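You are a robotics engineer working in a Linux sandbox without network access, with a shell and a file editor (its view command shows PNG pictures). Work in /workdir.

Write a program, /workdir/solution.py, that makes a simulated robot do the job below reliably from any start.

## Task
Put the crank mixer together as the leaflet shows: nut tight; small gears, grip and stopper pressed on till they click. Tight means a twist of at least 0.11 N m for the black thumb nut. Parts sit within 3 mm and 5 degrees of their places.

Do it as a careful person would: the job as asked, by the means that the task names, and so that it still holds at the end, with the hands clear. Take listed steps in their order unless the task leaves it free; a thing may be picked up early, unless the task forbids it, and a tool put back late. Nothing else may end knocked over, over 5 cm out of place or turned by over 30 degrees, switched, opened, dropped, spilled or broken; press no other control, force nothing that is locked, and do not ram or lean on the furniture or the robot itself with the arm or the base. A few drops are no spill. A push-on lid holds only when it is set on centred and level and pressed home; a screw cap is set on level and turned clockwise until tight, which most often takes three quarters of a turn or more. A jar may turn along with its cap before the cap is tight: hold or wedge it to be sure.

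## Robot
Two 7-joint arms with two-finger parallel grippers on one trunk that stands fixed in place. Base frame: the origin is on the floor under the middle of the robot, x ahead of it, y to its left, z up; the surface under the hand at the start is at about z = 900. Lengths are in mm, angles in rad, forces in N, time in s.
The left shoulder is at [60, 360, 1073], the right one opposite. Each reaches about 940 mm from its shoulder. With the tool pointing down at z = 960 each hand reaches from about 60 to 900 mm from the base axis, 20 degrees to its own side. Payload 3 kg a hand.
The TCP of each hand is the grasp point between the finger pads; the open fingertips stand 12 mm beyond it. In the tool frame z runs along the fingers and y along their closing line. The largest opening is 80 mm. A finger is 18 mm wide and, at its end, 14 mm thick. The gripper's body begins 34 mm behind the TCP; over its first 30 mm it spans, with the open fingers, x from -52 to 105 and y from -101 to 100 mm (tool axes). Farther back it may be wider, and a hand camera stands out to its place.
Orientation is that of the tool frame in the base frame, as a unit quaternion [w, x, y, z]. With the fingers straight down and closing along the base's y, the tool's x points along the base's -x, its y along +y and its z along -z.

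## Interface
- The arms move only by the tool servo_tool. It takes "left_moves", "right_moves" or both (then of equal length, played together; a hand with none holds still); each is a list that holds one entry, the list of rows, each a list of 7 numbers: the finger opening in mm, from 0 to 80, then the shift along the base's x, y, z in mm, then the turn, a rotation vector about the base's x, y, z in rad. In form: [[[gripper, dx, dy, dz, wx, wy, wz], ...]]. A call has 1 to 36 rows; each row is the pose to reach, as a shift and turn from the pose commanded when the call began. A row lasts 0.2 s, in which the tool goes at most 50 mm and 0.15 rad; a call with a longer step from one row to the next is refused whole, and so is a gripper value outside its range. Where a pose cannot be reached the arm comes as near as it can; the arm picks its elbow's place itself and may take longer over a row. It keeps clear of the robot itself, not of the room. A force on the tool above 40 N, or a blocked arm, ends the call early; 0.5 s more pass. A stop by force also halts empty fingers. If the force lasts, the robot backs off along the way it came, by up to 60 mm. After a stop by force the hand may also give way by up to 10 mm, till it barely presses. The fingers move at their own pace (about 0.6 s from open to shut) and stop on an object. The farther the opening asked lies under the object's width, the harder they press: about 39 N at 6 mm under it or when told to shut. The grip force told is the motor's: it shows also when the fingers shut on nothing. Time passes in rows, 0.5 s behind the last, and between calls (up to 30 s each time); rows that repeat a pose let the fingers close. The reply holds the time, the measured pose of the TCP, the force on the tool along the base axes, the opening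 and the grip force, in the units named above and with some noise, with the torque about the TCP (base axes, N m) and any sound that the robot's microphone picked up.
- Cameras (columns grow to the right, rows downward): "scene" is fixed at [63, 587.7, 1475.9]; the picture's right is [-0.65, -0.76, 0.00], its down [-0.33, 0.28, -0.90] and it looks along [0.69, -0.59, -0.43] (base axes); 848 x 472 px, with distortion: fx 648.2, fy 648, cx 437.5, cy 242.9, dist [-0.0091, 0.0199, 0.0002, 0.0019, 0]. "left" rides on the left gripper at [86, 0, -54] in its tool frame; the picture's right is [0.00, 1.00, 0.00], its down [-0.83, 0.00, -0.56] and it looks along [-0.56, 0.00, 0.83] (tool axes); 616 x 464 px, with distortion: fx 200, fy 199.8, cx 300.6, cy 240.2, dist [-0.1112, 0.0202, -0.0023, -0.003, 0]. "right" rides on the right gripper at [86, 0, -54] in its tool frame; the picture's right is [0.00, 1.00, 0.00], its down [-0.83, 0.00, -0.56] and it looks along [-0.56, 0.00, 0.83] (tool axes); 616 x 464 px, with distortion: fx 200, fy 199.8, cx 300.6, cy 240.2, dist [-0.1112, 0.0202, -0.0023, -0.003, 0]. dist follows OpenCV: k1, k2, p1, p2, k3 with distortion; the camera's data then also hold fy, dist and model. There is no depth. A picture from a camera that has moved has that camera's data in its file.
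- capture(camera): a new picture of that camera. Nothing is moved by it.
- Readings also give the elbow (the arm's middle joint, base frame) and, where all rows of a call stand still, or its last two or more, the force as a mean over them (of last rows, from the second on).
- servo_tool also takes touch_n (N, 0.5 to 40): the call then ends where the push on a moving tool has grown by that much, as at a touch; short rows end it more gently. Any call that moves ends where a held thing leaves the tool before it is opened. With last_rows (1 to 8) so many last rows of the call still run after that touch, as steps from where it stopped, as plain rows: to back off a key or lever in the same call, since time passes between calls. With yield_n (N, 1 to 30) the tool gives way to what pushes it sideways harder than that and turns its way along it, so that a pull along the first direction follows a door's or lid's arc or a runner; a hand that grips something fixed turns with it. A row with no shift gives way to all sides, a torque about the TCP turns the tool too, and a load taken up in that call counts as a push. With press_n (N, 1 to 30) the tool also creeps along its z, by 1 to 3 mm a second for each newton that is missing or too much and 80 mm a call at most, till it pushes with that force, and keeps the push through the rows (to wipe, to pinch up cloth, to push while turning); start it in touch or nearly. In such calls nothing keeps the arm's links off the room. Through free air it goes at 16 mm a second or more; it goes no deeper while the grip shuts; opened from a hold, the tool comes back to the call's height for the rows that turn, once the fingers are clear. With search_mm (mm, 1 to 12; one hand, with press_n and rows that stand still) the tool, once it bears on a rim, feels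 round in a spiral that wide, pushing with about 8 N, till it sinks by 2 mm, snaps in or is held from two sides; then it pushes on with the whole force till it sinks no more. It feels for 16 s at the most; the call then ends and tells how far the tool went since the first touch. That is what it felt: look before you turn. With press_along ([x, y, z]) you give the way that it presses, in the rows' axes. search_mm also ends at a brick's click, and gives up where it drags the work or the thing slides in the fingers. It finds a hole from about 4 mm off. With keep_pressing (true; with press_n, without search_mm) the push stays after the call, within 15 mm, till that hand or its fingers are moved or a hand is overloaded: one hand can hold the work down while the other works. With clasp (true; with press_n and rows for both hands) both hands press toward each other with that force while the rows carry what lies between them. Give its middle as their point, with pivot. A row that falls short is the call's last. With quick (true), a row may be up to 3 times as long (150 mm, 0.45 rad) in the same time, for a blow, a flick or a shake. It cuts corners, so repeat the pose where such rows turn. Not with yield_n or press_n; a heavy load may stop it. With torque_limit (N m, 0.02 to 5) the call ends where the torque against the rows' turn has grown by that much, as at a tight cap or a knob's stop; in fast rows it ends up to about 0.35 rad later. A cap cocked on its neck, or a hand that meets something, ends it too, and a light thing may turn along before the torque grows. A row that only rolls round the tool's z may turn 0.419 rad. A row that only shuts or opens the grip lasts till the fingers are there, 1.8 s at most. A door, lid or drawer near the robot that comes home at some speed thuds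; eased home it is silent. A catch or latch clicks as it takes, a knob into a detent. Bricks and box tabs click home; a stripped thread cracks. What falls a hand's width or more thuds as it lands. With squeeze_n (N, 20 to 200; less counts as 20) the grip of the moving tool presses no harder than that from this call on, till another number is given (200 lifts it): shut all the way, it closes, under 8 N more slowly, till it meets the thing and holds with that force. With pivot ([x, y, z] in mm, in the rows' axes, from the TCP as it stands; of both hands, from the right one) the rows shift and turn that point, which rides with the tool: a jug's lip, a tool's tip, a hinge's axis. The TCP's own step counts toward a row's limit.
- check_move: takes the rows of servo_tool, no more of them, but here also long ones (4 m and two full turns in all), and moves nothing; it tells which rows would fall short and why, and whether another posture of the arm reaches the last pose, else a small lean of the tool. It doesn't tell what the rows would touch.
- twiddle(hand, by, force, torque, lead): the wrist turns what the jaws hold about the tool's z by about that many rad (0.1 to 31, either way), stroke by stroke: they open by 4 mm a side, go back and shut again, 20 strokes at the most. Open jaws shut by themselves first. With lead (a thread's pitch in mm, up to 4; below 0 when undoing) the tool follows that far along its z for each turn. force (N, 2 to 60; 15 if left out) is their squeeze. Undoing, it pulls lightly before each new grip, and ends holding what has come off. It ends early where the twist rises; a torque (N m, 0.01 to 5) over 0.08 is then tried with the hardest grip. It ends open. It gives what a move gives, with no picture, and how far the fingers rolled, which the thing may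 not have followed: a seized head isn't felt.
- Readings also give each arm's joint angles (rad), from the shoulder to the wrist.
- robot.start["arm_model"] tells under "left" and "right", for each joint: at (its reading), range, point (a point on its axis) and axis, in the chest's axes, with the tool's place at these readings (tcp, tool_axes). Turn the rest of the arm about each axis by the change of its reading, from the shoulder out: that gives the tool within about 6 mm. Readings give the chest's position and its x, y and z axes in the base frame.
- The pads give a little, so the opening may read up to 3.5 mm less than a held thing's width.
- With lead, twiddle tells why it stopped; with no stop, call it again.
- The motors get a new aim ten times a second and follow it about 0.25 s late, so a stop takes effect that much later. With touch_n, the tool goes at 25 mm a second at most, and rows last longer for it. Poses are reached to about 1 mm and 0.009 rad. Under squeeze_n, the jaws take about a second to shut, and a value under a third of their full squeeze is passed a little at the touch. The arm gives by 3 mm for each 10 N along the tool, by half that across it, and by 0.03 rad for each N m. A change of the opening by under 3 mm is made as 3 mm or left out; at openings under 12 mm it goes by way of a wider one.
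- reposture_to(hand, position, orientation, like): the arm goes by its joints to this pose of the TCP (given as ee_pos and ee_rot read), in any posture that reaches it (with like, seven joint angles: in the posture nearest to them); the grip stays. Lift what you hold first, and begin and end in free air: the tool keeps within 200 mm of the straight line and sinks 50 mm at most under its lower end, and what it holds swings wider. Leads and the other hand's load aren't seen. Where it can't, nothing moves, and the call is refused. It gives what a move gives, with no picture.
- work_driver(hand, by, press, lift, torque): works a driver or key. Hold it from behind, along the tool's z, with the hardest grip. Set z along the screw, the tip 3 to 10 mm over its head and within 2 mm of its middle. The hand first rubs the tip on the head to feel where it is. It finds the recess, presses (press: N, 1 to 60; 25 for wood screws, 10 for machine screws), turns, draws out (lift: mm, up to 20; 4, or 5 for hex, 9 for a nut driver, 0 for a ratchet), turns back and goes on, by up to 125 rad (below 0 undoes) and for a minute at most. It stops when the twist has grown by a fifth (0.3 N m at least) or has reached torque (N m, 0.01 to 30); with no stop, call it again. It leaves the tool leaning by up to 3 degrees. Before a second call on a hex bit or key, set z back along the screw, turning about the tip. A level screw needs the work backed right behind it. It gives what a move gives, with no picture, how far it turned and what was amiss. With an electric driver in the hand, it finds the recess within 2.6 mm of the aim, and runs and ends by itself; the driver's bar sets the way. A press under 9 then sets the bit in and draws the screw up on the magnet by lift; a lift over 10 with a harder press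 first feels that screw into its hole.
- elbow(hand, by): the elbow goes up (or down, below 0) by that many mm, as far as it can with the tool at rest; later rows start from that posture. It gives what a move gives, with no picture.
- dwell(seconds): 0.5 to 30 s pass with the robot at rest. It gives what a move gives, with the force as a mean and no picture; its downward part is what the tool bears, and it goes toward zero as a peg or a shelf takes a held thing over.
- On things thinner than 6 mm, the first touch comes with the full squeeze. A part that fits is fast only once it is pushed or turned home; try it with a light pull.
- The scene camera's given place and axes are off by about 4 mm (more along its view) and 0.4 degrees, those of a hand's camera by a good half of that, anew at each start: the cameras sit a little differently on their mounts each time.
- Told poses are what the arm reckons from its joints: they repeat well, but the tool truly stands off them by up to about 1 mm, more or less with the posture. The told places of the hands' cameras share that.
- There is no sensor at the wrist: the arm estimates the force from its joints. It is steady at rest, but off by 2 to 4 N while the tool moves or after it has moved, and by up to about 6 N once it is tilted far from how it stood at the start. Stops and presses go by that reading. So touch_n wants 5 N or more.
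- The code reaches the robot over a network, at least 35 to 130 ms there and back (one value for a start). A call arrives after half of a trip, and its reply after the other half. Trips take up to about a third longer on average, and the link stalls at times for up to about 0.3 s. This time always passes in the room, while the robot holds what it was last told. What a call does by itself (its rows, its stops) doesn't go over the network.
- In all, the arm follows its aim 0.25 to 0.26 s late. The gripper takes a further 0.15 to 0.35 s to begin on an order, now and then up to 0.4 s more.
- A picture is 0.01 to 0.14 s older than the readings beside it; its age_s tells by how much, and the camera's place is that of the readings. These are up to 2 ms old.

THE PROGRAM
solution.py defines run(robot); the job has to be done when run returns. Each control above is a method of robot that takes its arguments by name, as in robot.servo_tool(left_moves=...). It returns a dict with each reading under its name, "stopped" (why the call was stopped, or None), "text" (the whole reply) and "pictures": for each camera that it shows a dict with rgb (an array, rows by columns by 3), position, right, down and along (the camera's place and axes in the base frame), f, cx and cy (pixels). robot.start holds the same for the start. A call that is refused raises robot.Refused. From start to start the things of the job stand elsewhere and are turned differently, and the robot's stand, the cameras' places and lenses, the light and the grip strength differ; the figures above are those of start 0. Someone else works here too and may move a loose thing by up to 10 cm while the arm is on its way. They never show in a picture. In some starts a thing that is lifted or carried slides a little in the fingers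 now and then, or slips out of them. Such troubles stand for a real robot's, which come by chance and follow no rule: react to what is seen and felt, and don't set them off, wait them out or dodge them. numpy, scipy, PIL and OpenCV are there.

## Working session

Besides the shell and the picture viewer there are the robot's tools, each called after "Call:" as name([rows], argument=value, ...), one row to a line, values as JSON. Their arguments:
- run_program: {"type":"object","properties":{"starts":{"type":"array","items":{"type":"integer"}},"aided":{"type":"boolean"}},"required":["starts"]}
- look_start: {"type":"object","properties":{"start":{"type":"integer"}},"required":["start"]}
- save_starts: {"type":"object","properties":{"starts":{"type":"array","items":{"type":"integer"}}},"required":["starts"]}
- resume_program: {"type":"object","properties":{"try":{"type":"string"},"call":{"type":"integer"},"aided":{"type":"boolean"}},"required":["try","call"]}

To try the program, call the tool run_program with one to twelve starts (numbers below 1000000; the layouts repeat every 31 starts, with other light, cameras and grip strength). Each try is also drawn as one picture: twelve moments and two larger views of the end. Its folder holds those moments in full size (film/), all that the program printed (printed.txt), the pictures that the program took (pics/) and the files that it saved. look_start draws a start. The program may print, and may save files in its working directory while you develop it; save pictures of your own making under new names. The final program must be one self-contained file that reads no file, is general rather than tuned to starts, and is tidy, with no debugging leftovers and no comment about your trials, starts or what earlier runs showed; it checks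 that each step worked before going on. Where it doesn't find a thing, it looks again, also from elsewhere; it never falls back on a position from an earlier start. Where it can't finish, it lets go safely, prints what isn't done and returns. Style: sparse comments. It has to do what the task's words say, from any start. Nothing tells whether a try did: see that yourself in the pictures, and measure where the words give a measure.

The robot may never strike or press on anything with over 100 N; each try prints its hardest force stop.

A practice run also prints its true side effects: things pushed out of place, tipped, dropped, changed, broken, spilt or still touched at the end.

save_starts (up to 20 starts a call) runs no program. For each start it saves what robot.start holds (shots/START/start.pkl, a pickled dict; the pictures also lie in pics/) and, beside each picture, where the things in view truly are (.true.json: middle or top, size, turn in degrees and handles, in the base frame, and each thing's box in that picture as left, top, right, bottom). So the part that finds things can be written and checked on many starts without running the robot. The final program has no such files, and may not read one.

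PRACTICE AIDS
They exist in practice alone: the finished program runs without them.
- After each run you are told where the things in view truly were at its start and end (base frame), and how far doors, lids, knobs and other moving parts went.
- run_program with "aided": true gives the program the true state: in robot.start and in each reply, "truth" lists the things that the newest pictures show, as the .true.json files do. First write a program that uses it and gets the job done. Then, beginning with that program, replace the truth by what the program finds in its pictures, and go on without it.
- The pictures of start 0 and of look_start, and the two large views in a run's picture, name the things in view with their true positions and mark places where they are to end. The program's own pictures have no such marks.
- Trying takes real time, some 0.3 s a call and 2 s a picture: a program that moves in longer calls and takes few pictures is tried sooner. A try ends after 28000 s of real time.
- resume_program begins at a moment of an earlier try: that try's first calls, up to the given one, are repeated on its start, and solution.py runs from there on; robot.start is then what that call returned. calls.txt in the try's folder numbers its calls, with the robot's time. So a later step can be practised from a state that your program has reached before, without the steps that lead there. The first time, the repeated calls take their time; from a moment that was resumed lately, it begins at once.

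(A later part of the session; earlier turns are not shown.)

```bash
cd /workdir && ls && wc -l src/* dev/*.py && cat src/a_geometry.py
```

```text
dev
pics
runs
shots
solution.py
src
start0
tab.py
   235 src/a_geometry.py
   292 src/b_vision.py
   151 src/c_motion.py
   682 src/d_job.py
   161 dev/aided.py
    73 dev/base.py
    10 dev/build.py
    59 dev/cam.py
    45 dev/fingercal.py
    65 dev/hooks.py
   105 dev/lib.py
    22 dev/meas.py
    19 dev/mont.py
    61 dev/t.py
  1980 total
"""Assembles the crank mixer. Parts are found by fitting their shapes to the hand cameras' pictures."""
import copy

import cv2
import numpy as np
from scipy.spatial import ConvexHull
from scipy.spatial.transform import Rotation

QUARTER = np.pi / 2
UP = np.array([0.0, 0.0, 1.0])
COUNTER = 900.0


class Trouble(Exception):
    """A step did not work."""


class Lost(Trouble):
    """Something is not where it was thought to be."""


# ---------------------------------------------------------------- geometry

def turn(vector):
    return Rotation.from_rotvec(vector).as_matrix()


def rotvec(matrix):
    return Rotation.from_matrix(matrix).as_rotvec()


def wrap(angle, period=2 * np.pi):
    return (angle + period / 2) % period - period / 2


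def norm(v):
    return np.linalg.norm(v, axis=-1)


def lattice(*axes):
    return np.stack(np.meshgrid(*axes, indexing='ij'), -1).reshape(-1, len(axes))


def around(reach, step):
    n = int(reach / step + 0.5)
    return np.arange(-n, n + 1) * step


def off_path(points, a, b):
    """Level distance of the points from the line from a to b."""
    way, points = (b - a)[:2], points[..., :2] - a[:2]
    return norm(points - np.clip(points @ way / (way @ way + 1e-9), 0, 1)[..., None] * way)


class Pose:
    def __init__(self, p=(0, 0, 0), R=np.eye(3)):
        self.p, self.R = np.array(p, float), R

    def __call__(self, points):
        return np.asarray(points, float) @ self.R.T + self.p

    def __matmul__(self, other):
        return Pose(self(other.p), self.R @ other.R)

    def inv(self):
        return Pose(-self.p @ self.R, self.R.T)

    def moved(self, shift):
        return Pose(self.p + shift, self.R)

    @property
    def yaw(self):
        return np.arctan2(self.R[1, 0] - self.R[0, 1], self.R[0, 0] + self.R[1, 1])

    @property
    def lean(self):
        return np.arccos(np.clip(self.R[2, 2], -1, 1))


def upright(x, y, z, yaw=0.0):
    return Pose((x, y, z), turn(UP * yaw))


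class Solid:
    """A convex piece of a shape, with sample points along its edges."""

    def __init__(self, corners, paint, step=1.5):
        hull = ConvexHull(corners)
        self.corners, self.paint = hull.points[hull.vertices], paint
        self.planes = np.unique(hull.equations.round(4), axis=0)
        faces, samples = hull.equations[:, :3], []
        for i, (triangle, neighbours) in enumerate(zip(hull.simplices, hull.neighbors)):
            for k, j in enumerate(neighbours):
                if j > i and faces[i] @ faces[j] < 0.9999:
                    a, b = hull.points[np.delete(triangle, k)]
                    n = int(norm(b - a) / step) + 1
                    samples += [np.r_[a + (b - a) * (m + 0.5) / n, (b - a) / norm(b - a), faces[i], faces[j]]
                                for m in range(n)]
        self.edges = np.array(samples)

    def crossing(self, points, eye):
        """Whether each line from a point to the eye meets the solid: before the point, and at all."""
        way = eye - points
        way /= norm(way)[:, None]
        gap = -(points @ self.planes[:, :3].T + self.planes[:, 3] + 0.15)
        slope = way @ self.planes[:, :3].T
        t = gap / np.where(abs(slope) < 1e-9, 1e-9, slope)
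        enter, leave = np.where(slope < 0, t, -1e9).max(1), np.where(slope >= 0, t, 1e9).min(1)
        return (enter < leave) & (leave > 0), enter < leave

    def distance(self, points):
        return (points @ self.planes[:, :3].T + self.planes[:, 3]).max(-1)


def circle(r, z, x=0, y=0, n=None):
    n = n or int(np.clip(3 * r, 20, 64))
    a = np.arange(n) * 2 * np.pi / n
    return np.c_[x + r * np.cos(a), y + r * np.sin(a), np.full(n, z)]


def lathe(paint, *profile, x=0, y=0):
    widest = max(r for r, _ in profile)
    n = int(np.clip(3 * widest, 20, 64))
    return Solid(np.vstack([circle(r, z, x, y, n) for r, z in profile]), paint, 1.5 + widest / 25)


def box(paint, xs, ys, zs):
    return Solid(lattice(xs, ys, zs), paint, 2.5)


def rod(paint, a, b, r):
    way = np.subtract(b, a) / norm(np.subtract(b, a))
    side = np.cross(way, [0.3, 0.8, 0.5])
    side /= norm(side)
    ring = circle(r, 0, n=8)[:, :2] @ [side, np.cross(way, side)]
    return Solid(np.vstack([ring + a, ring + b]), paint, 3)


def ring(r, z, x=0, y=0):
    """The rim of a hole in a face that looks up, as edge samples."""
    points = circle(r, z, x, y, int(np.clip(4 * r, 20, 100)))
    return np.c_[points, np.cross(UP, points - [x, y, z]) / r]


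def line(a, b):
    a, b = np.array(a, float), np.array(b, float)
    n = int(norm(b - a))
    return np.array([np.r_[a + (b - a) * (m + 0.5) / n, (b - a) / norm(b - a)] for m in range(n)])


class Shape:
    """Solids and marks (edges drawn on them). period: the turn after which it looks the same, 0 if it is round."""

    def __init__(self, name, paint, solids, marks=(), period=0.0):
        self.name, self.paint, self.solids, self.period = name, paint, solids, period
        self.marks = np.vstack([np.zeros((0, 6)), *marks])
        self.corners = np.vstack([s.corners for s in solids] + [self.marks[:, :3]])
        self.radius, self.height = norm(self.corners[:, :2]).max(), self.corners[:, 2].max()
        self.centre = (self.corners.min(0) + self.corners.max(0)) / 2
        self.size = norm(self.corners - self.centre).max() if solids else 0
        painted = np.vstack([s.corners for s in solids if s.paint == paint] or [self.corners])
        self.middle = (painted.min(0) + painted.max(0)) / 2
        self.girth, self.span = np.ptp(painted[:, :2], axis=0).min() / 2, max(self.radius, self.height / 2)
        self.disc = len(painted) > 100 and not self.middle[:2].round().any()
        self.edges = np.vstack([np.zeros((0, 12))] + [s.edges for s in solids])
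        self.owner = np.repeat(np.arange(len(solids)), [len(s.edges) for s in solids])
        points = np.vstack([self.edges[:, :3], self.corners])
        self.cloud = points[np.unique((points / 3).round(), axis=0, return_index=True)[1]]

    def hides(self, pose, points, eye):
        back = pose.inv()
        points, eye, hidden = back(points), back(eye), np.zeros(len(points), bool)
        way = points - eye
        near = norm(np.cross(way, self.centre - eye)) < self.size * norm(way)
        if near.any():
            hidden[near] = np.any([s.crossing(points[near], eye)[0] for s in self.solids], 0)
        return hidden

    def outline(self, eye):
        """Points and directions of the edges that stand out as seen from the eye, in the shape's frame."""
        e = self.edges
        way = eye - e[:, :3]
        turning = (way * e[:, 6:9]).sum(1) * (way * e[:, 9:]).sum(1) < 0
        e, owner = e[turning], self.owner[turning]
        outside, keep = e[:, :3] + 0.2 * (e[:, 6:9] + e[:, 9:]), np.ones(len(e), bool)
        tone = np.array([s.paint for s in self.solids])[owner]
        for i, solid in enumerate(self.solids):
            before, at_all = solid.crossing(outside, eye)
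            keep &= (owner == i) | ~np.where(tone == solid.paint, at_all, before)
        found = np.vstack([self.marks[~self.hides(Pose(), self.marks[:, :3], eye)], e[keep, :6]])
        return found[:, :3], found[:, 3:]


def beater_wires():
    bends = [(6, 5), (17, 5), (23, 11), (23, 45), (6, 62)]
    wires = []
    for angle in QUARTER * (np.arange(4) + 0.5):
        path = [(r * np.cos(angle), r * np.sin(angle), z) for r, z in bends]
        wires += [rod('metal', a, b, 1.2) for a, b in zip(path, path[1:])]
    return wires


# The parts' own dimensions, each with its foot at z = 0 and turned as in the finished mixer.
PIN_Y, THROW, FILLER_X = 27.0, 52.0, -45.0
JAR = Shape('jar', 'teal', [lathe('teal', (63, 0), (63, 5))] +
            [lathe('metal', (2.8, 9), (2.8, 35), (1.5, 37), y=y) for y in (-PIN_Y, PIN_Y)],
            [ring(57, 92), ring(60, 92)], np.pi)
GLASS = Shape('jar wall', 'glass', [lathe('glass', (r, 0), (r, 92)) for r in (57, 60)])
BEATER = Shape('beater', 'metal', [lathe('metal', (6, 0), (6, 30)), lathe('metal', (3.5, 30), (3.5, 97), (2, 99)),
                                   lathe('metal', (6, 60), (6, 77))] + beater_wires(), period=QUARTER)
PEG = Shape('peg', 'wood', [lathe('wood', (3, 0), (3, 22))])
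LID = Shape('lid', 'white', [lathe('white', (64, 7.5), (64, 12)), lathe('white', (56, 0), (56, 8)),
                             lathe('metal', (3.7, 12), (3.7, 52.5), (2.5, 54)),
                             box('white', (22, 25), (-40, 40), (12, 24)), box('white', (-25, -22), (-40, 40), (12, 24))],
            [ring(4.5, 12, y=-PIN_Y), ring(4.5, 12, y=PIN_Y), ring(8.5, 12, x=FILLER_X)], 2 * np.pi)
PINION = Shape('small gear', 'red', [lathe('red', (9.5, 0), (9.5, 8)), lathe('red', (7, 8), (7, 13))], [ring(3.8, 13)])
WHEEL = Shape('large gear', 'yellow', [lathe('yellow', (18.7, 0), (18.7, 8)), lathe('yellow', (9.2, 8), (9.2, 17.5)),
                                       lathe('yellow', (7, 17.5), (7, 30))], [ring(4, 30)])
COVER = Shape('cover', 'teal', [box('teal', (-29, 29), (-45, 45), (0, 17))], [ring(9.7, 17)], np.pi)
CRANK = Shape('crank', 'white', [lathe('white', (12, 0), (12, 11)), box('white', (-8, 8), (-THROW, 0), (0, 8)),
                                 lathe('white', (8, 0), (8, 8), y=-THROW),
                                 lathe('metal', (3.9, 8), (3.9, 24), (2.8, 25), y=-THROW)], [ring(7.5, 11)], 2 * np.pi)
NUT = Shape('nut', 'black', [lathe('black', (11, 0), (11, 13), (8.8, 16))])
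GRIP = Shape('grip', 'red', [lathe('red', (8.3, 0), (8.3, 18)), lathe('red', (8.3, 18), (11, 22), (11, 28), (7, 32))])
STOPPER = Shape('stopper', 'teal', [lathe('teal', (7.6, 0), (7.6, 7)), lathe('teal', (10.3, 7), (10.3, 19), (8.5, 21))])

FINGER = Shape('finger', 'black', [box('black', (-9.5, 9.5), (0.5, 15), (-7, 12)), Solid(np.vstack([
    lattice((-9.5, 9.5), (9, 16), (4,)), lattice((-11, 11), (13, 30), (-18, -38))]), 'white')])
PALM = Shape('palm', 'white', [box('white', (-33, 33), (-101, 101), (-100, -37))])
BODY = Shape('hand', 'white', [box('white', (-52, 40), (-101, 101), (-100, -34)),
                               box('white', (40, 108), (-30, 30), (-100, -34))])
JAWS = Shape('jaws', 'white', [], [line(np.multiply(a, (1, s, 1)), np.multiply(b, (1, s, 1))) for s in (1, -1) for a, b in (
    ((8.2, 49.66, -3.4), (8.2, 49.66, 8.6)), ((8.2, 54.98, -3.4), (8.2, 54.98, 8.6)), ((8.2, 42, 10.5), (8.2, 53.5, 10.5)),
    ((7.2, 49, -4.55), (-8.8, 49, -4.55)), ((-9.8, 42, -4.6), (-9.8, 47.5, -4.6)), ((8.2, 57.3, -6.4), (8.2, 66, -19.9)),
    ((8.2, 67.17, -23), (8.2, 67.17, -31)), ((-9.8, 48.59, -5.9), (-9.8, 54.39, -16.9)))])
```

```bash
cd /workdir && cat src/b_vision.py
```

```text
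# ---------------------------------------------------------------- vision

WOOD = np.array([0.22, -0.32, 5.05])  # log red/green, log blue/green, log brightness


class View:
    """A hand camera's picture, with the hand as it stood."""

    def __init__(self, picture, mount, tool, width):
        self.focal = np.array([picture['f'], picture.get('fy', picture['f'])])
        self.centre = np.array([picture['cx'], picture['cy']]) - 0.5
        self.dist = np.array(picture.get('dist', np.zeros(5)), float)
        self.rgb = picture['rgb'].astype(np.float32)
        self.tool = tool
        self.hand = [(PALM, tool)] + [(FINGER, tool @ upright(0, s * width / 2, 0, (1 - s) * QUARTER)) for s in (1, -1)]
        self.remount(mount)
        smooth = cv2.GaussianBlur(self.rgb, (0, 0), 0.7)
        mixed = smooth @ np.float32([[0.25, 0.8, 0.3], [0.4, -0.8, 0.3], [0.15, 0, -0.6]])
        level = cv2.GaussianBlur(smooth.max(2), (0, 0), 2.5)[..., None] + 50
        gx, gy = (cv2.Scharr(mixed, -1, *d, scale=1 / 32) / level for d in ((1, 0), (0, 1)))
        self.tensor = np.dstack([(gx * gx).sum(2), (gx * gy).sum(2), (gy * gy).sum(2)])
        self.grain = max(0.008, 2.2 * np.sqrt(np.median(self.tensor[..., 0] + self.tensor[..., 2])))
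        grid = lattice(np.arange(0, smooth.shape[1], 5), np.arange(0, 5 * smooth.shape[0] // 6, 5))
        grid = grid[(abs(self.hit(grid, COUNTER + 50)[:, :2] - (700, 0)) < (200, 430)).all(1)]
        self.paints = paints(smooth, grid)

    def remount(self, mount):
        self.camera = self.tool @ mount
        self.eye = self.camera.p

    def distort(self, q):
        k1, k2, p1, p2, k3 = self.dist
        x, y = q[..., 0], q[..., 1]
        r2 = x * x + y * y
        k = 1 + r2 * (k1 + r2 * (k2 + r2 * k3))
        return np.stack([x * k + 2 * p1 * x * y + p2 * (r2 + 2 * x * x), y * k + p1 * (r2 + 2 * y * y) + 2 * p2 * x * y], -1)

    def pixel(self, points):
        q = (points - self.eye) @ self.camera.R
        q = q[..., :2] / np.maximum(q[..., 2:], 1e-3)
        return np.where(norm(q)[..., None] < 2.0, self.distort(np.clip(q, -2, 2)) * self.focal + self.centre, -99)

    def hit(self, pixels, z):
        aim = q = (np.asarray(pixels, float) - self.centre) / self.focal
        for _ in range(20):
            q = q + aim - self.distort(q)
        way = np.concatenate([q, np.ones_like(q[..., :1])], -1) @ self.camera.R.T
        return self.eye + way * ((z - self.eye[2]) / np.minimum(way[..., 2], -1e-3))[..., None]

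    def inside(self, pixels, margin=4):
        return ((pixels > margin) & (pixels < np.array(self.rgb.shape[1::-1]) - margin - 1)).all(-1)

    def shows(self, points, others=()):
        free = self.inside(self.pixel(points))
        for shape, pose in [*self.hand, *others]:
            free[free] = ~shape.hides(pose, points[free], self.eye)
        return free

    def cover(self, things, paint=None):
        """The pixels that these shapes cover."""
        image = np.zeros(self.rgb.shape[:2], np.uint8)
        for shape, pose in things:
            for solid in shape.solids:
                pixels = self.pixel(pose(solid.corners))
                pixels = pixels[pixels[:, 0] != -99]
                if paint in (None, solid.paint) and len(pixels) > 2:
                    cv2.fillConvexPoly(image, cv2.convexHull(np.int32(8 * pixels)), 1, shift=3)
        return image

    def contrast(self, pixels, normals):
        """Strength of the picture's edges across and along the given normals."""
        t = sample(self.tensor, pixels)
        x, y = normals[..., 0], normals[..., 1]
        across = np.maximum(t[..., 0] * x * x + 2 * t[..., 1] * x * y + t[..., 2] * y * y, 0)
        return np.sqrt(across), np.sqrt(np.maximum(t[..., 0] + t[..., 2] - across, 0))

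    def agreement(self, pixels, normals):
        across, along = self.contrast(pixels, normals)
        return (across - along) / (across + along + self.grain)


def paints(rgb, work):
    """Masks of the colours, judged against the wood among the work area's pixels so that the light doesn't matter."""
    log = np.log(rgb + 10)
    tones = np.dstack([log[..., 0] - log[..., 1], log[..., 2] - log[..., 1], log.max(2)])
    wood = tones[work[:, 1], work[:, 0]]
    wood = np.vstack([WOOD, wood[(abs(wood - WOOD) < (0.15, 0.16, 0.7)).all(1)]])
    a, b, light = np.moveaxis(tones - np.median(wood, 0), 2, 0)
    masks = {'wood': (abs(a) < 0.1) & (abs(b) < 0.13) & (light > -0.5),
             'red': a > 0.35, 'yellow': (b < -0.35) & (a < 0.35), 'teal': a < -0.3,
             'white': (abs(a + 0.17) < 0.14) & (b > 0.15) & (light > -0.6),
             'black': (abs(a + 0.12) < 0.2) & (b > 0.05) & (light < -0.7)}
    return {name: mask.astype(np.float32) for name, mask in masks.items()}


def told_camera(picture):
    u, _, vt = np.linalg.svd(np.array([picture['right'], picture['down'], picture['along']], float).T)
    return Pose(picture['position'], u @ vt)


def sample(image, pixels):
    flat = pixels.reshape(-1, 2).astype(np.float32)
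    rows = np.pad(flat, ((0, -len(flat) % 1024 or 1024), (0, 0))).reshape(-1, 1024, 2)
    values = cv2.remap(image, rows, None, cv2.INTER_LINEAR).reshape(-1, *image.shape[2:])
    return values[:len(flat)].reshape(pixels.shape[:-1] + image.shape[2:])


def edges_in(view, shape, pose, others=()):
    """The shape's visible edges: points in its own frame, and their normals in the picture."""
    points, ways = shape.outline(pose.inv()(view.eye))
    free = view.shows(pose(points), others)
    points, ways = points[free], ways[free]
    step = view.pixel(pose(points + 0.1 * ways)) - view.pixel(pose(points))
    return points, step[:, ::-1] * [1, -1] / (norm(step)[:, None] + 1e-9)


def quality(shape, pose, views, others=()):
    scores = [np.zeros(8)]
    for view in views:
        points, normals = edges_in(view, shape, pose, others)
        scores.append(view.agreement(view.pixel(pose(points)), normals))
    return float(np.concatenate(scores).mean())


def scan(shape, poses, shifts, views, others=()):
    """The pose, among the given ones moved by each of the shifts, whose edges agree best with the pictures."""
    best = (-1, poses[0])
    for pose in poses:
        total, count = np.zeros(len(shifts)), 8
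        for view in views:
            points, normals = edges_in(view, shape, pose, others)
            some = slice(None, None, len(points) // 160 + 1)
            total += view.agreement(view.pixel(pose(points[some]) + shifts[:, None]), normals[some]).sum(1)
            count += len(points[some])
        if total.max() / count > best[0]:
            best = (total.max() / count, pose.moved(shifts[total.argmax()]))
    return best[1]


def refine(shape, pose, views, spread, others=(), frame=None, blurs=(2.0, 1.3, 0.9, 0.9)):
    """Draws the shape's edges onto the pictures' edges. spread: how far it may shift and turn along the frame's axes."""
    frame = frame or Pose(pose.p)
    spread, start, state = np.array(spread, float), pose, np.zeros(6)
    offsets = around(6, 0.5)

    def placed(s):
        change = s * spread
        return frame @ Pose(change[:3], turn(change[3:])) @ frame.inv() @ start

    for blur in blurs:
        pose, slopes, profiles = placed(state), [], []
        for view in views:
            points, normals = edges_in(view, shape, pose, others)
            pixels = view.pixel(pose(points))
            slopes.append(np.stack([((view.pixel(placed(state + d)(points)) - pixels) * normals).sum(1) / 0.01
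                                    for d in np.eye(6) * 0.01], 1))
            across, along = view.contrast(pixels[:, None] + offsets[:, None] * normals[:, None], normals[:, None])
            strength = np.maximum(across - 0.5 * along, 0) ** 2
            profiles.append(strength / (strength.max(1, keepdims=True) + view.grain ** 2))
        slopes, profiles, step = np.vstack(slopes), np.vstack(profiles), np.zeros(6)
        for _ in range(12):
            pull = profiles * np.exp(-0.5 * ((offsets - (slopes @ step)[:, None]) / blur) ** 2)
            weight = pull.sum(1) / (pull.sum(1) + 1.5 * blur)
            aim = pull @ offsets / (pull.sum(1) + 1e-9)
            step = np.linalg.solve(slopes.T * weight @ slopes + np.eye(6), slopes.T @ (weight * aim) - state)
        state = state + step
    return placed(state)


def calibrate(views):
    """Where the camera really sits on its mount, from pictures that show the open fingers."""
    pose, camera, views = views[0].tool, views[0].camera, [copy.copy(view) for view in views]
    for view in views:
        view.camera, view.eye, view.hand = camera, camera.p, []
    for reach, step in ((1.0, 1.0), (0.2, 0.3)):
        shifts = lattice(around(5 * reach, step), around(5 * reach, step), around(10 * reach, 1.5 * step))
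        pose = scan(JAWS, [pose], shifts @ camera.R.T, views)
    pose = refine(JAWS, pose, views, (1.3, 1.3, 3, 0.004, 0.004, 0.004), frame=camera)
    return pose.inv() @ camera


class Board:
    """The wooden board: its height is where both cameras agree on its outline."""

    def __init__(self, views):
        ground = lattice(np.arange(400, 1000, 4), np.arange(-560, 560, 4)).reshape(150, -1, 2)

        def wood(z):
            points = np.dstack([ground, np.full(ground.shape[:2], z)])
            return [sample(v.paints['wood'], v.pixel(points)) > 0.5 for v in views]

        def overlap(z):
            masks = wood(z)
            return np.all(masks, 0).sum() / (np.any(masks, 0).sum() + 1)

        self.top = float(max(np.arange(COUNTER, COUNTER + 130, 3), key=overlap))
        mask = cv2.morphologyEx(np.any(wood(self.top), 0).astype(np.uint8), cv2.MORPH_OPEN, np.ones((7, 7)))
        count, labels, stats, _ = cv2.connectedComponentsWithStats(mask)
        if count < 2 or stats[1:, 4].max() < 5000:
            raise Trouble('the board is not in sight')
        inside = ground[labels == 1 + stats[1:, 4].argmax()]
        self.low, self.high = np.percentile(inside, [0.3, 99.7], axis=0)
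        self.middle = (self.low + self.high) / 2
        self.clutter = ground[~np.all(wood(self.top), 0) & self.holds(ground, 15)]

    def holds(self, xy, margin=0):
        return np.all((xy[..., :2] > self.low + margin) & (xy[..., :2] < self.high - margin), -1)

    def spots(self, step, margin):
        xy = lattice(*(np.arange(a + margin, b - margin, step) for a, b in zip(self.low, self.high)))
        return np.c_[xy, np.full(len(xy), self.top)]


def stencil(view, shape, pose):
    """The shape's coloured pixels and a band round them."""
    inner = view.cover([(shape, pose)], shape.paint)
    size = 2 * int(2 + np.sqrt(inner.sum()) / 14) + 1
    return inner, cv2.dilate(inner, cv2.getStructuringElement(cv2.MORPH_ELLIPSE, (size, size))) - inner


def likeness(view, shape, pose, others=()):
    """The share of the shape's colour where it would show, less the share right beside it."""
    free = 1 - view.cover([*view.hand, *others])
    inner, band = (mask * free for mask in stencil(view, shape, pose))
    paint = view.paints[shape.paint]
    return (paint * inner).sum() / (inner.sum() + 10) - (paint * band).sum() / (band.sum() + 10)


def slide(view, shape, pose, paint, reach):
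    """Moves the shape, level, to where its outline best holds the painted pixels. Gives the match and the pose."""
    inner, band = stencil(view, shape, pose)
    if inner.sum() < 15:
        return -1, pose
    x, y, w, h = cv2.boundingRect(inner + band)
    pattern = np.float32(inner / inner.sum() - band / band.sum())[y:y + h, x:x + w]
    reach = int(reach * max(w, h)) + 2
    match = cv2.matchTemplate(np.pad(paint, reach)[y:y + h + 2 * reach, x:x + w + 2 * reach], pattern, cv2.TM_CCORR)
    _, score, _, at = cv2.minMaxLoc(match)
    middle = pose(shape.middle)
    return score, pose.moved(view.hit(view.pixel(middle) + at - reach, middle[2]) - middle)


def settle(shape, pose, views, others=(), reach=2.5, swing=0.1):
    """The exact place of a shape that stands about at this pose."""
    turns = around(swing, min(0.15, 2.0 / shape.radius)) if shape.period else [0]
    shifts = lattice(around(reach, max(0.7, reach / 5)), around(reach, max(0.7, reach / 5)), [0])
    pose = scan(shape, [Pose(pose.p, turn(UP * a) @ pose.R) for a in turns], shifts, views, others)
    return refine(shape, pose, views, (2, 2, 0.02, 1e-4, 1e-4, 0.06 if shape.period else 1e-4), others)


def find_painted(shape, view, board, z, others=()):
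    """Places where the shape may stand with its foot at this height, the likeliest first."""
    paint = view.paints[shape.paint] * (1 - view.cover([*view.hand, *others]))
    rows, columns = np.nonzero(paint)
    paint[rows, columns] = board.holds(view.hit(np.c_[columns, rows], z + shape.middle[2]), -10)
    _, _, stats, centres = cv2.connectedComponentsWithStats(paint.astype(np.uint8))
    found = []
    for area, centre in zip(stats[1:, 4], centres[1:]):
        seed = view.hit(centre, z + shape.middle[2])
        turns = np.arange(0, shape.period, 0.1) if shape.period and not shape.disc else [0]
        poses = [upright(*seed, a) @ Pose(-shape.middle) for a in turns]
        if area < 0.2 * view.cover([(shape, poses[0])], shape.paint).sum():
            continue
        pose = max((slide(view, shape, pose, paint, 0.5) for pose in poses), key=lambda match: match[0])[1]
        score, pose = slide(view, shape, pose, paint, 0.1)
        if score > 0.35 and all(norm(pose.p - other.p) > shape.radius for other in found):
            found.append(settle(shape, pose, [view], others, swing=shape.period / 2 if shape.disc else 0.1))
    return sorted(found, key=lambda pose: -likeness(view, shape, pose, others))


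def find_beaters(views, board, others):
    """Beaters have no colour of their own: they stand where every view shows clutter along an upright line."""
    spots = board.spots(2.5, 15)
    total = np.where(np.any([norm(spots - pose.p) < shape.radius + 10 for shape, pose in others], 0), -np.inf, 0)
    glass = [(GLASS, pose) for shape, pose in others if shape is JAR]
    for view in views:
        busy = np.sqrt(view.tensor[..., 0] + view.tensor[..., 2])
        busy = cv2.GaussianBlur(busy / (busy + 2 * view.grain), (0, 0), 1)
        free = 1 - cv2.dilate(view.cover([*view.hand, *others, *glass]), np.ones((5, 5)))
        points = spots[:, None] + np.arange(3, 80, 4)[:, None] * UP
        behind = view.eye + (points - view.eye) * (view.eye[2] - board.top) / (view.eye[2] - points[..., 2:])
        pixels = view.pixel(points)
        shown = (sample(np.float32(free), pixels) > 0.9) & board.holds(behind, 10)
        total += (np.log(sample(busy, pixels) / 0.35 + 0.1) * shown).sum(1)
    found = []
    for _ in range(4):
        spot = spots[total.argmax()]
        total[norm(spots - spot) < 35] = -np.inf
        found.append(settle(BEATER, Pose(spot), views, others, reach=6, swing=QUARTER / 2))
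    return sorted(found, key=lambda pose: -quality(BEATER, pose, views, others))
```

```bash
cd /workdir && cat src/c_motion.py
```

```text
# ---------------------------------------------------------------- motion

TIP = 12.0
GIVE = 0.65  # mm that the arm yields for each newton


def tool_at(stance):
    """A stance is the TCP's x, y and z, the hand's heading and its tilt about the closing line."""
    return Pose(stance[:3], turn(UP * stance[3]) @ turn((0, -stance[4], 0)) @ np.diag([-1.0, 1.0, -1.0]))


def raised(stance, by):
    return stance + (0, 0, by, 0, 0)


def tip_depth(tilt):
    return TIP * np.cos(tilt) + 9 * abs(np.sin(tilt))


def carrying(held, foot, heading):
    """The stance in which a part, held so in the tool's frame, stands upright with its foot at this point."""
    stance = np.array([0, 0, 0, heading, np.arctan2(-held.R[0, 2], -held.R[2, 2])])
    stance[:3] = foot - tool_at(stance)(held.p)
    return stance


def clearance(stance, opening, cloud):
    points = tool_at(stance).inv()(cloud[cloud[:, 2] > stance[2] - 30])
    points = points[(abs(points[:, :2]) < 125).all(1)]
    folded = np.c_[points[:, 0], abs(points[:, 1]) - opening / 2, points[:, 2]]
    return min([s.distance(points[points[:, 2] < -18]).min(initial=99) for s in BODY.solids] +
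               [s.distance(folded[(abs(folded) < (26, 45, 40)).all(1)]).min(initial=99) for s in FINGER.solids])


class Arm:
    REACH = 710.0

    def __init__(self, robot, name):
        self.robot, self.name, self.side = robot, name, 1 if name == 'left' else -1
        model = robot.start['arm_model'][name]
        self.shoulder = robot.start['chest position'] + np.dot(model['point'][0], robot.start['chest axes'])
        self.roll_range = np.array(model['range'][6]) + (0.2, -0.2)
        self.bias, self.opening, self.holding, self.clicked = 0.0, 80.0, False, False
        self.read(robot.start)
        self.aim, self.trust = self.tool, 1
        picture = robot.start['pictures'][name]
        self.mount = self.tool.inv() @ told_camera(picture)
        self.first_view = View(picture, self.mount, self.tool, self.width)

    def read(self, reply):
        position, rotation, force, moment, joints, self.width = (reply[f'{self.name}_{key}'] for key in (
            'ee_pos', 'ee_rot', 'wrist_force', 'moment', 'joint angles', 'gripper_width'))
        self.tool = Pose(position + self.bias * UP, Rotation.from_quat(np.roll(rotation, -1)).as_matrix())
        self.push, self.twist, self.wrist_roll = force[2], moment[2], joints[6]
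        self.clicked |= 'snap' in reply['text']

    def look(self):
        return View(self.robot.capture(camera=self.name)['pictures'][self.name], self.mount, self.tool, self.width)

    def calibrate(self, views):
        self.mount = calibrate([self.first_view, *views])
        for view in (self.first_view, *views):
            view.remount(self.mount)

    def bearing(self, point):
        return np.arctan2(point[1] - self.shoulder[1], point[0] - self.shoulder[0])

    @property
    def stance(self):
        R, near = self.aim.R, self.bearing(self.aim.p) + self.wrist_roll
        return np.r_[self.aim.p, near + wrap(np.arctan2(-R[0, 1], R[1, 1]) - near), np.arctan2(-R[2, 0], -R[2, 2])]

    def stretch(self, stance):
        """Distance from the shoulder to the wrist."""
        axis = tool_at(stance).R[:, 2]
        way = stance[:3] - 207 * axis - self.shoulder
        return np.hypot(norm(way - (way @ axis) * axis) - 88, way @ axis)

    def unwound(self, stance):
        """The stance with its heading within the wrist's range, None if there is none."""
        low, high = self.bearing(stance) + self.roll_range
        heading = low + (stance[3] - low) % (2 * np.pi)
        return np.r_[stance[:3], heading, stance[4]] if heading <= high else None

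    def drawn_in(self, stance):
        stance = np.array(stance, float)
        inward = (self.shoulder - stance[:3])[:2]
        for _ in range(250):
            if self.stretch(stance) <= self.REACH + 2:
                break
            stance[:2] += inward / norm(inward)
        return stance

    def send(self, rows, **options):
        """Plays rows of shift and turn; says whether the call was cut short."""
        moves = [[[float(self.opening), *map(float, row)] for row in rows]]
        reply = self.robot.servo_tool(**{f'{self.name}_moves': moves}, **options)
        self.read(reply)

        # Rows count from the commanded pose, which is not told: it is tracked as a running mean of the readings.
        aim = Pose(self.aim.p + rows[-1][:3], turn(rows[-1][3:]) @ self.aim.R)
        if 'press_n' in options:
            self.aim, self.trust = self.tool.moved(-GIVE * self.push * UP), 0
        elif reply['stopped'] or norm(aim.p - self.tool.p) > 2.5:
            self.aim, self.trust = self.tool, 0
        elif np.any(rows) and 'touch_n' not in options:
            self.trust = min(self.trust + 1, 6)
            self.aim = Pose(aim.p + (self.tool.p - aim.p) / self.trust,
                            turn(rotvec(self.tool.R @ aim.R.T) / self.trust) @ aim.R)
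        else:
            self.aim = aim

        if self.holding and self.width < 2:
            self.holding = False
            raise Trouble('it slipped out of the fingers')
        return reply['stopped']

    def go(self, *goals, **options):
        """Straight from goal to goal. With touch_n it goes slowly and says whether it touched something."""
        path, here = [], self.stance
        for goal in goals:
            way = goal - here
            steps = (4, 4, 4) if 'touch_n' in options else (33, 33, 25 if way[2] > 0 else 14)
            n = int(max(norm(way[:3] / steps), norm(way[3:]) / 0.13)) + 1
            path += [tool_at(self.drawn_in(here + way * (i + 1) / n)) for i in range(n)]
            here = goal
        for i in range(0, len(path), 22):
            stopped = self.send([np.r_[t.p - self.aim.p, rotvec(t.R @ self.aim.R.T)] for t in path[i:i + 22]], **options)
            if stopped and 'touch_n' not in options:
                raise Trouble(f'the arm was {stopped}')
            if stopped:
                return True
        return False

    def jaws(self, opening, **options):
        self.opening, self.holding = opening, False
        self.send([np.zeros(6)], **options)

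    def roll(self, by, rate=0.41, rest=0, **options):
        n = int(abs(by) / rate) + 1
        return self.send([np.r_[np.zeros(5), by * min(i + 1, n) / n] for i in range(n + rest)], **options)

    def press(self, force, rows=6, **options):
        self.send([np.zeros(6)] * rows, press_n=force, press_along=[0, 0, -1], **options)

    def ease(self):
        """Takes the push off, so that the hand doesn't jump when it lets go."""
        if self.push > 5:
            self.go(raised(self.stance, GIVE * (self.push - 2)))
```

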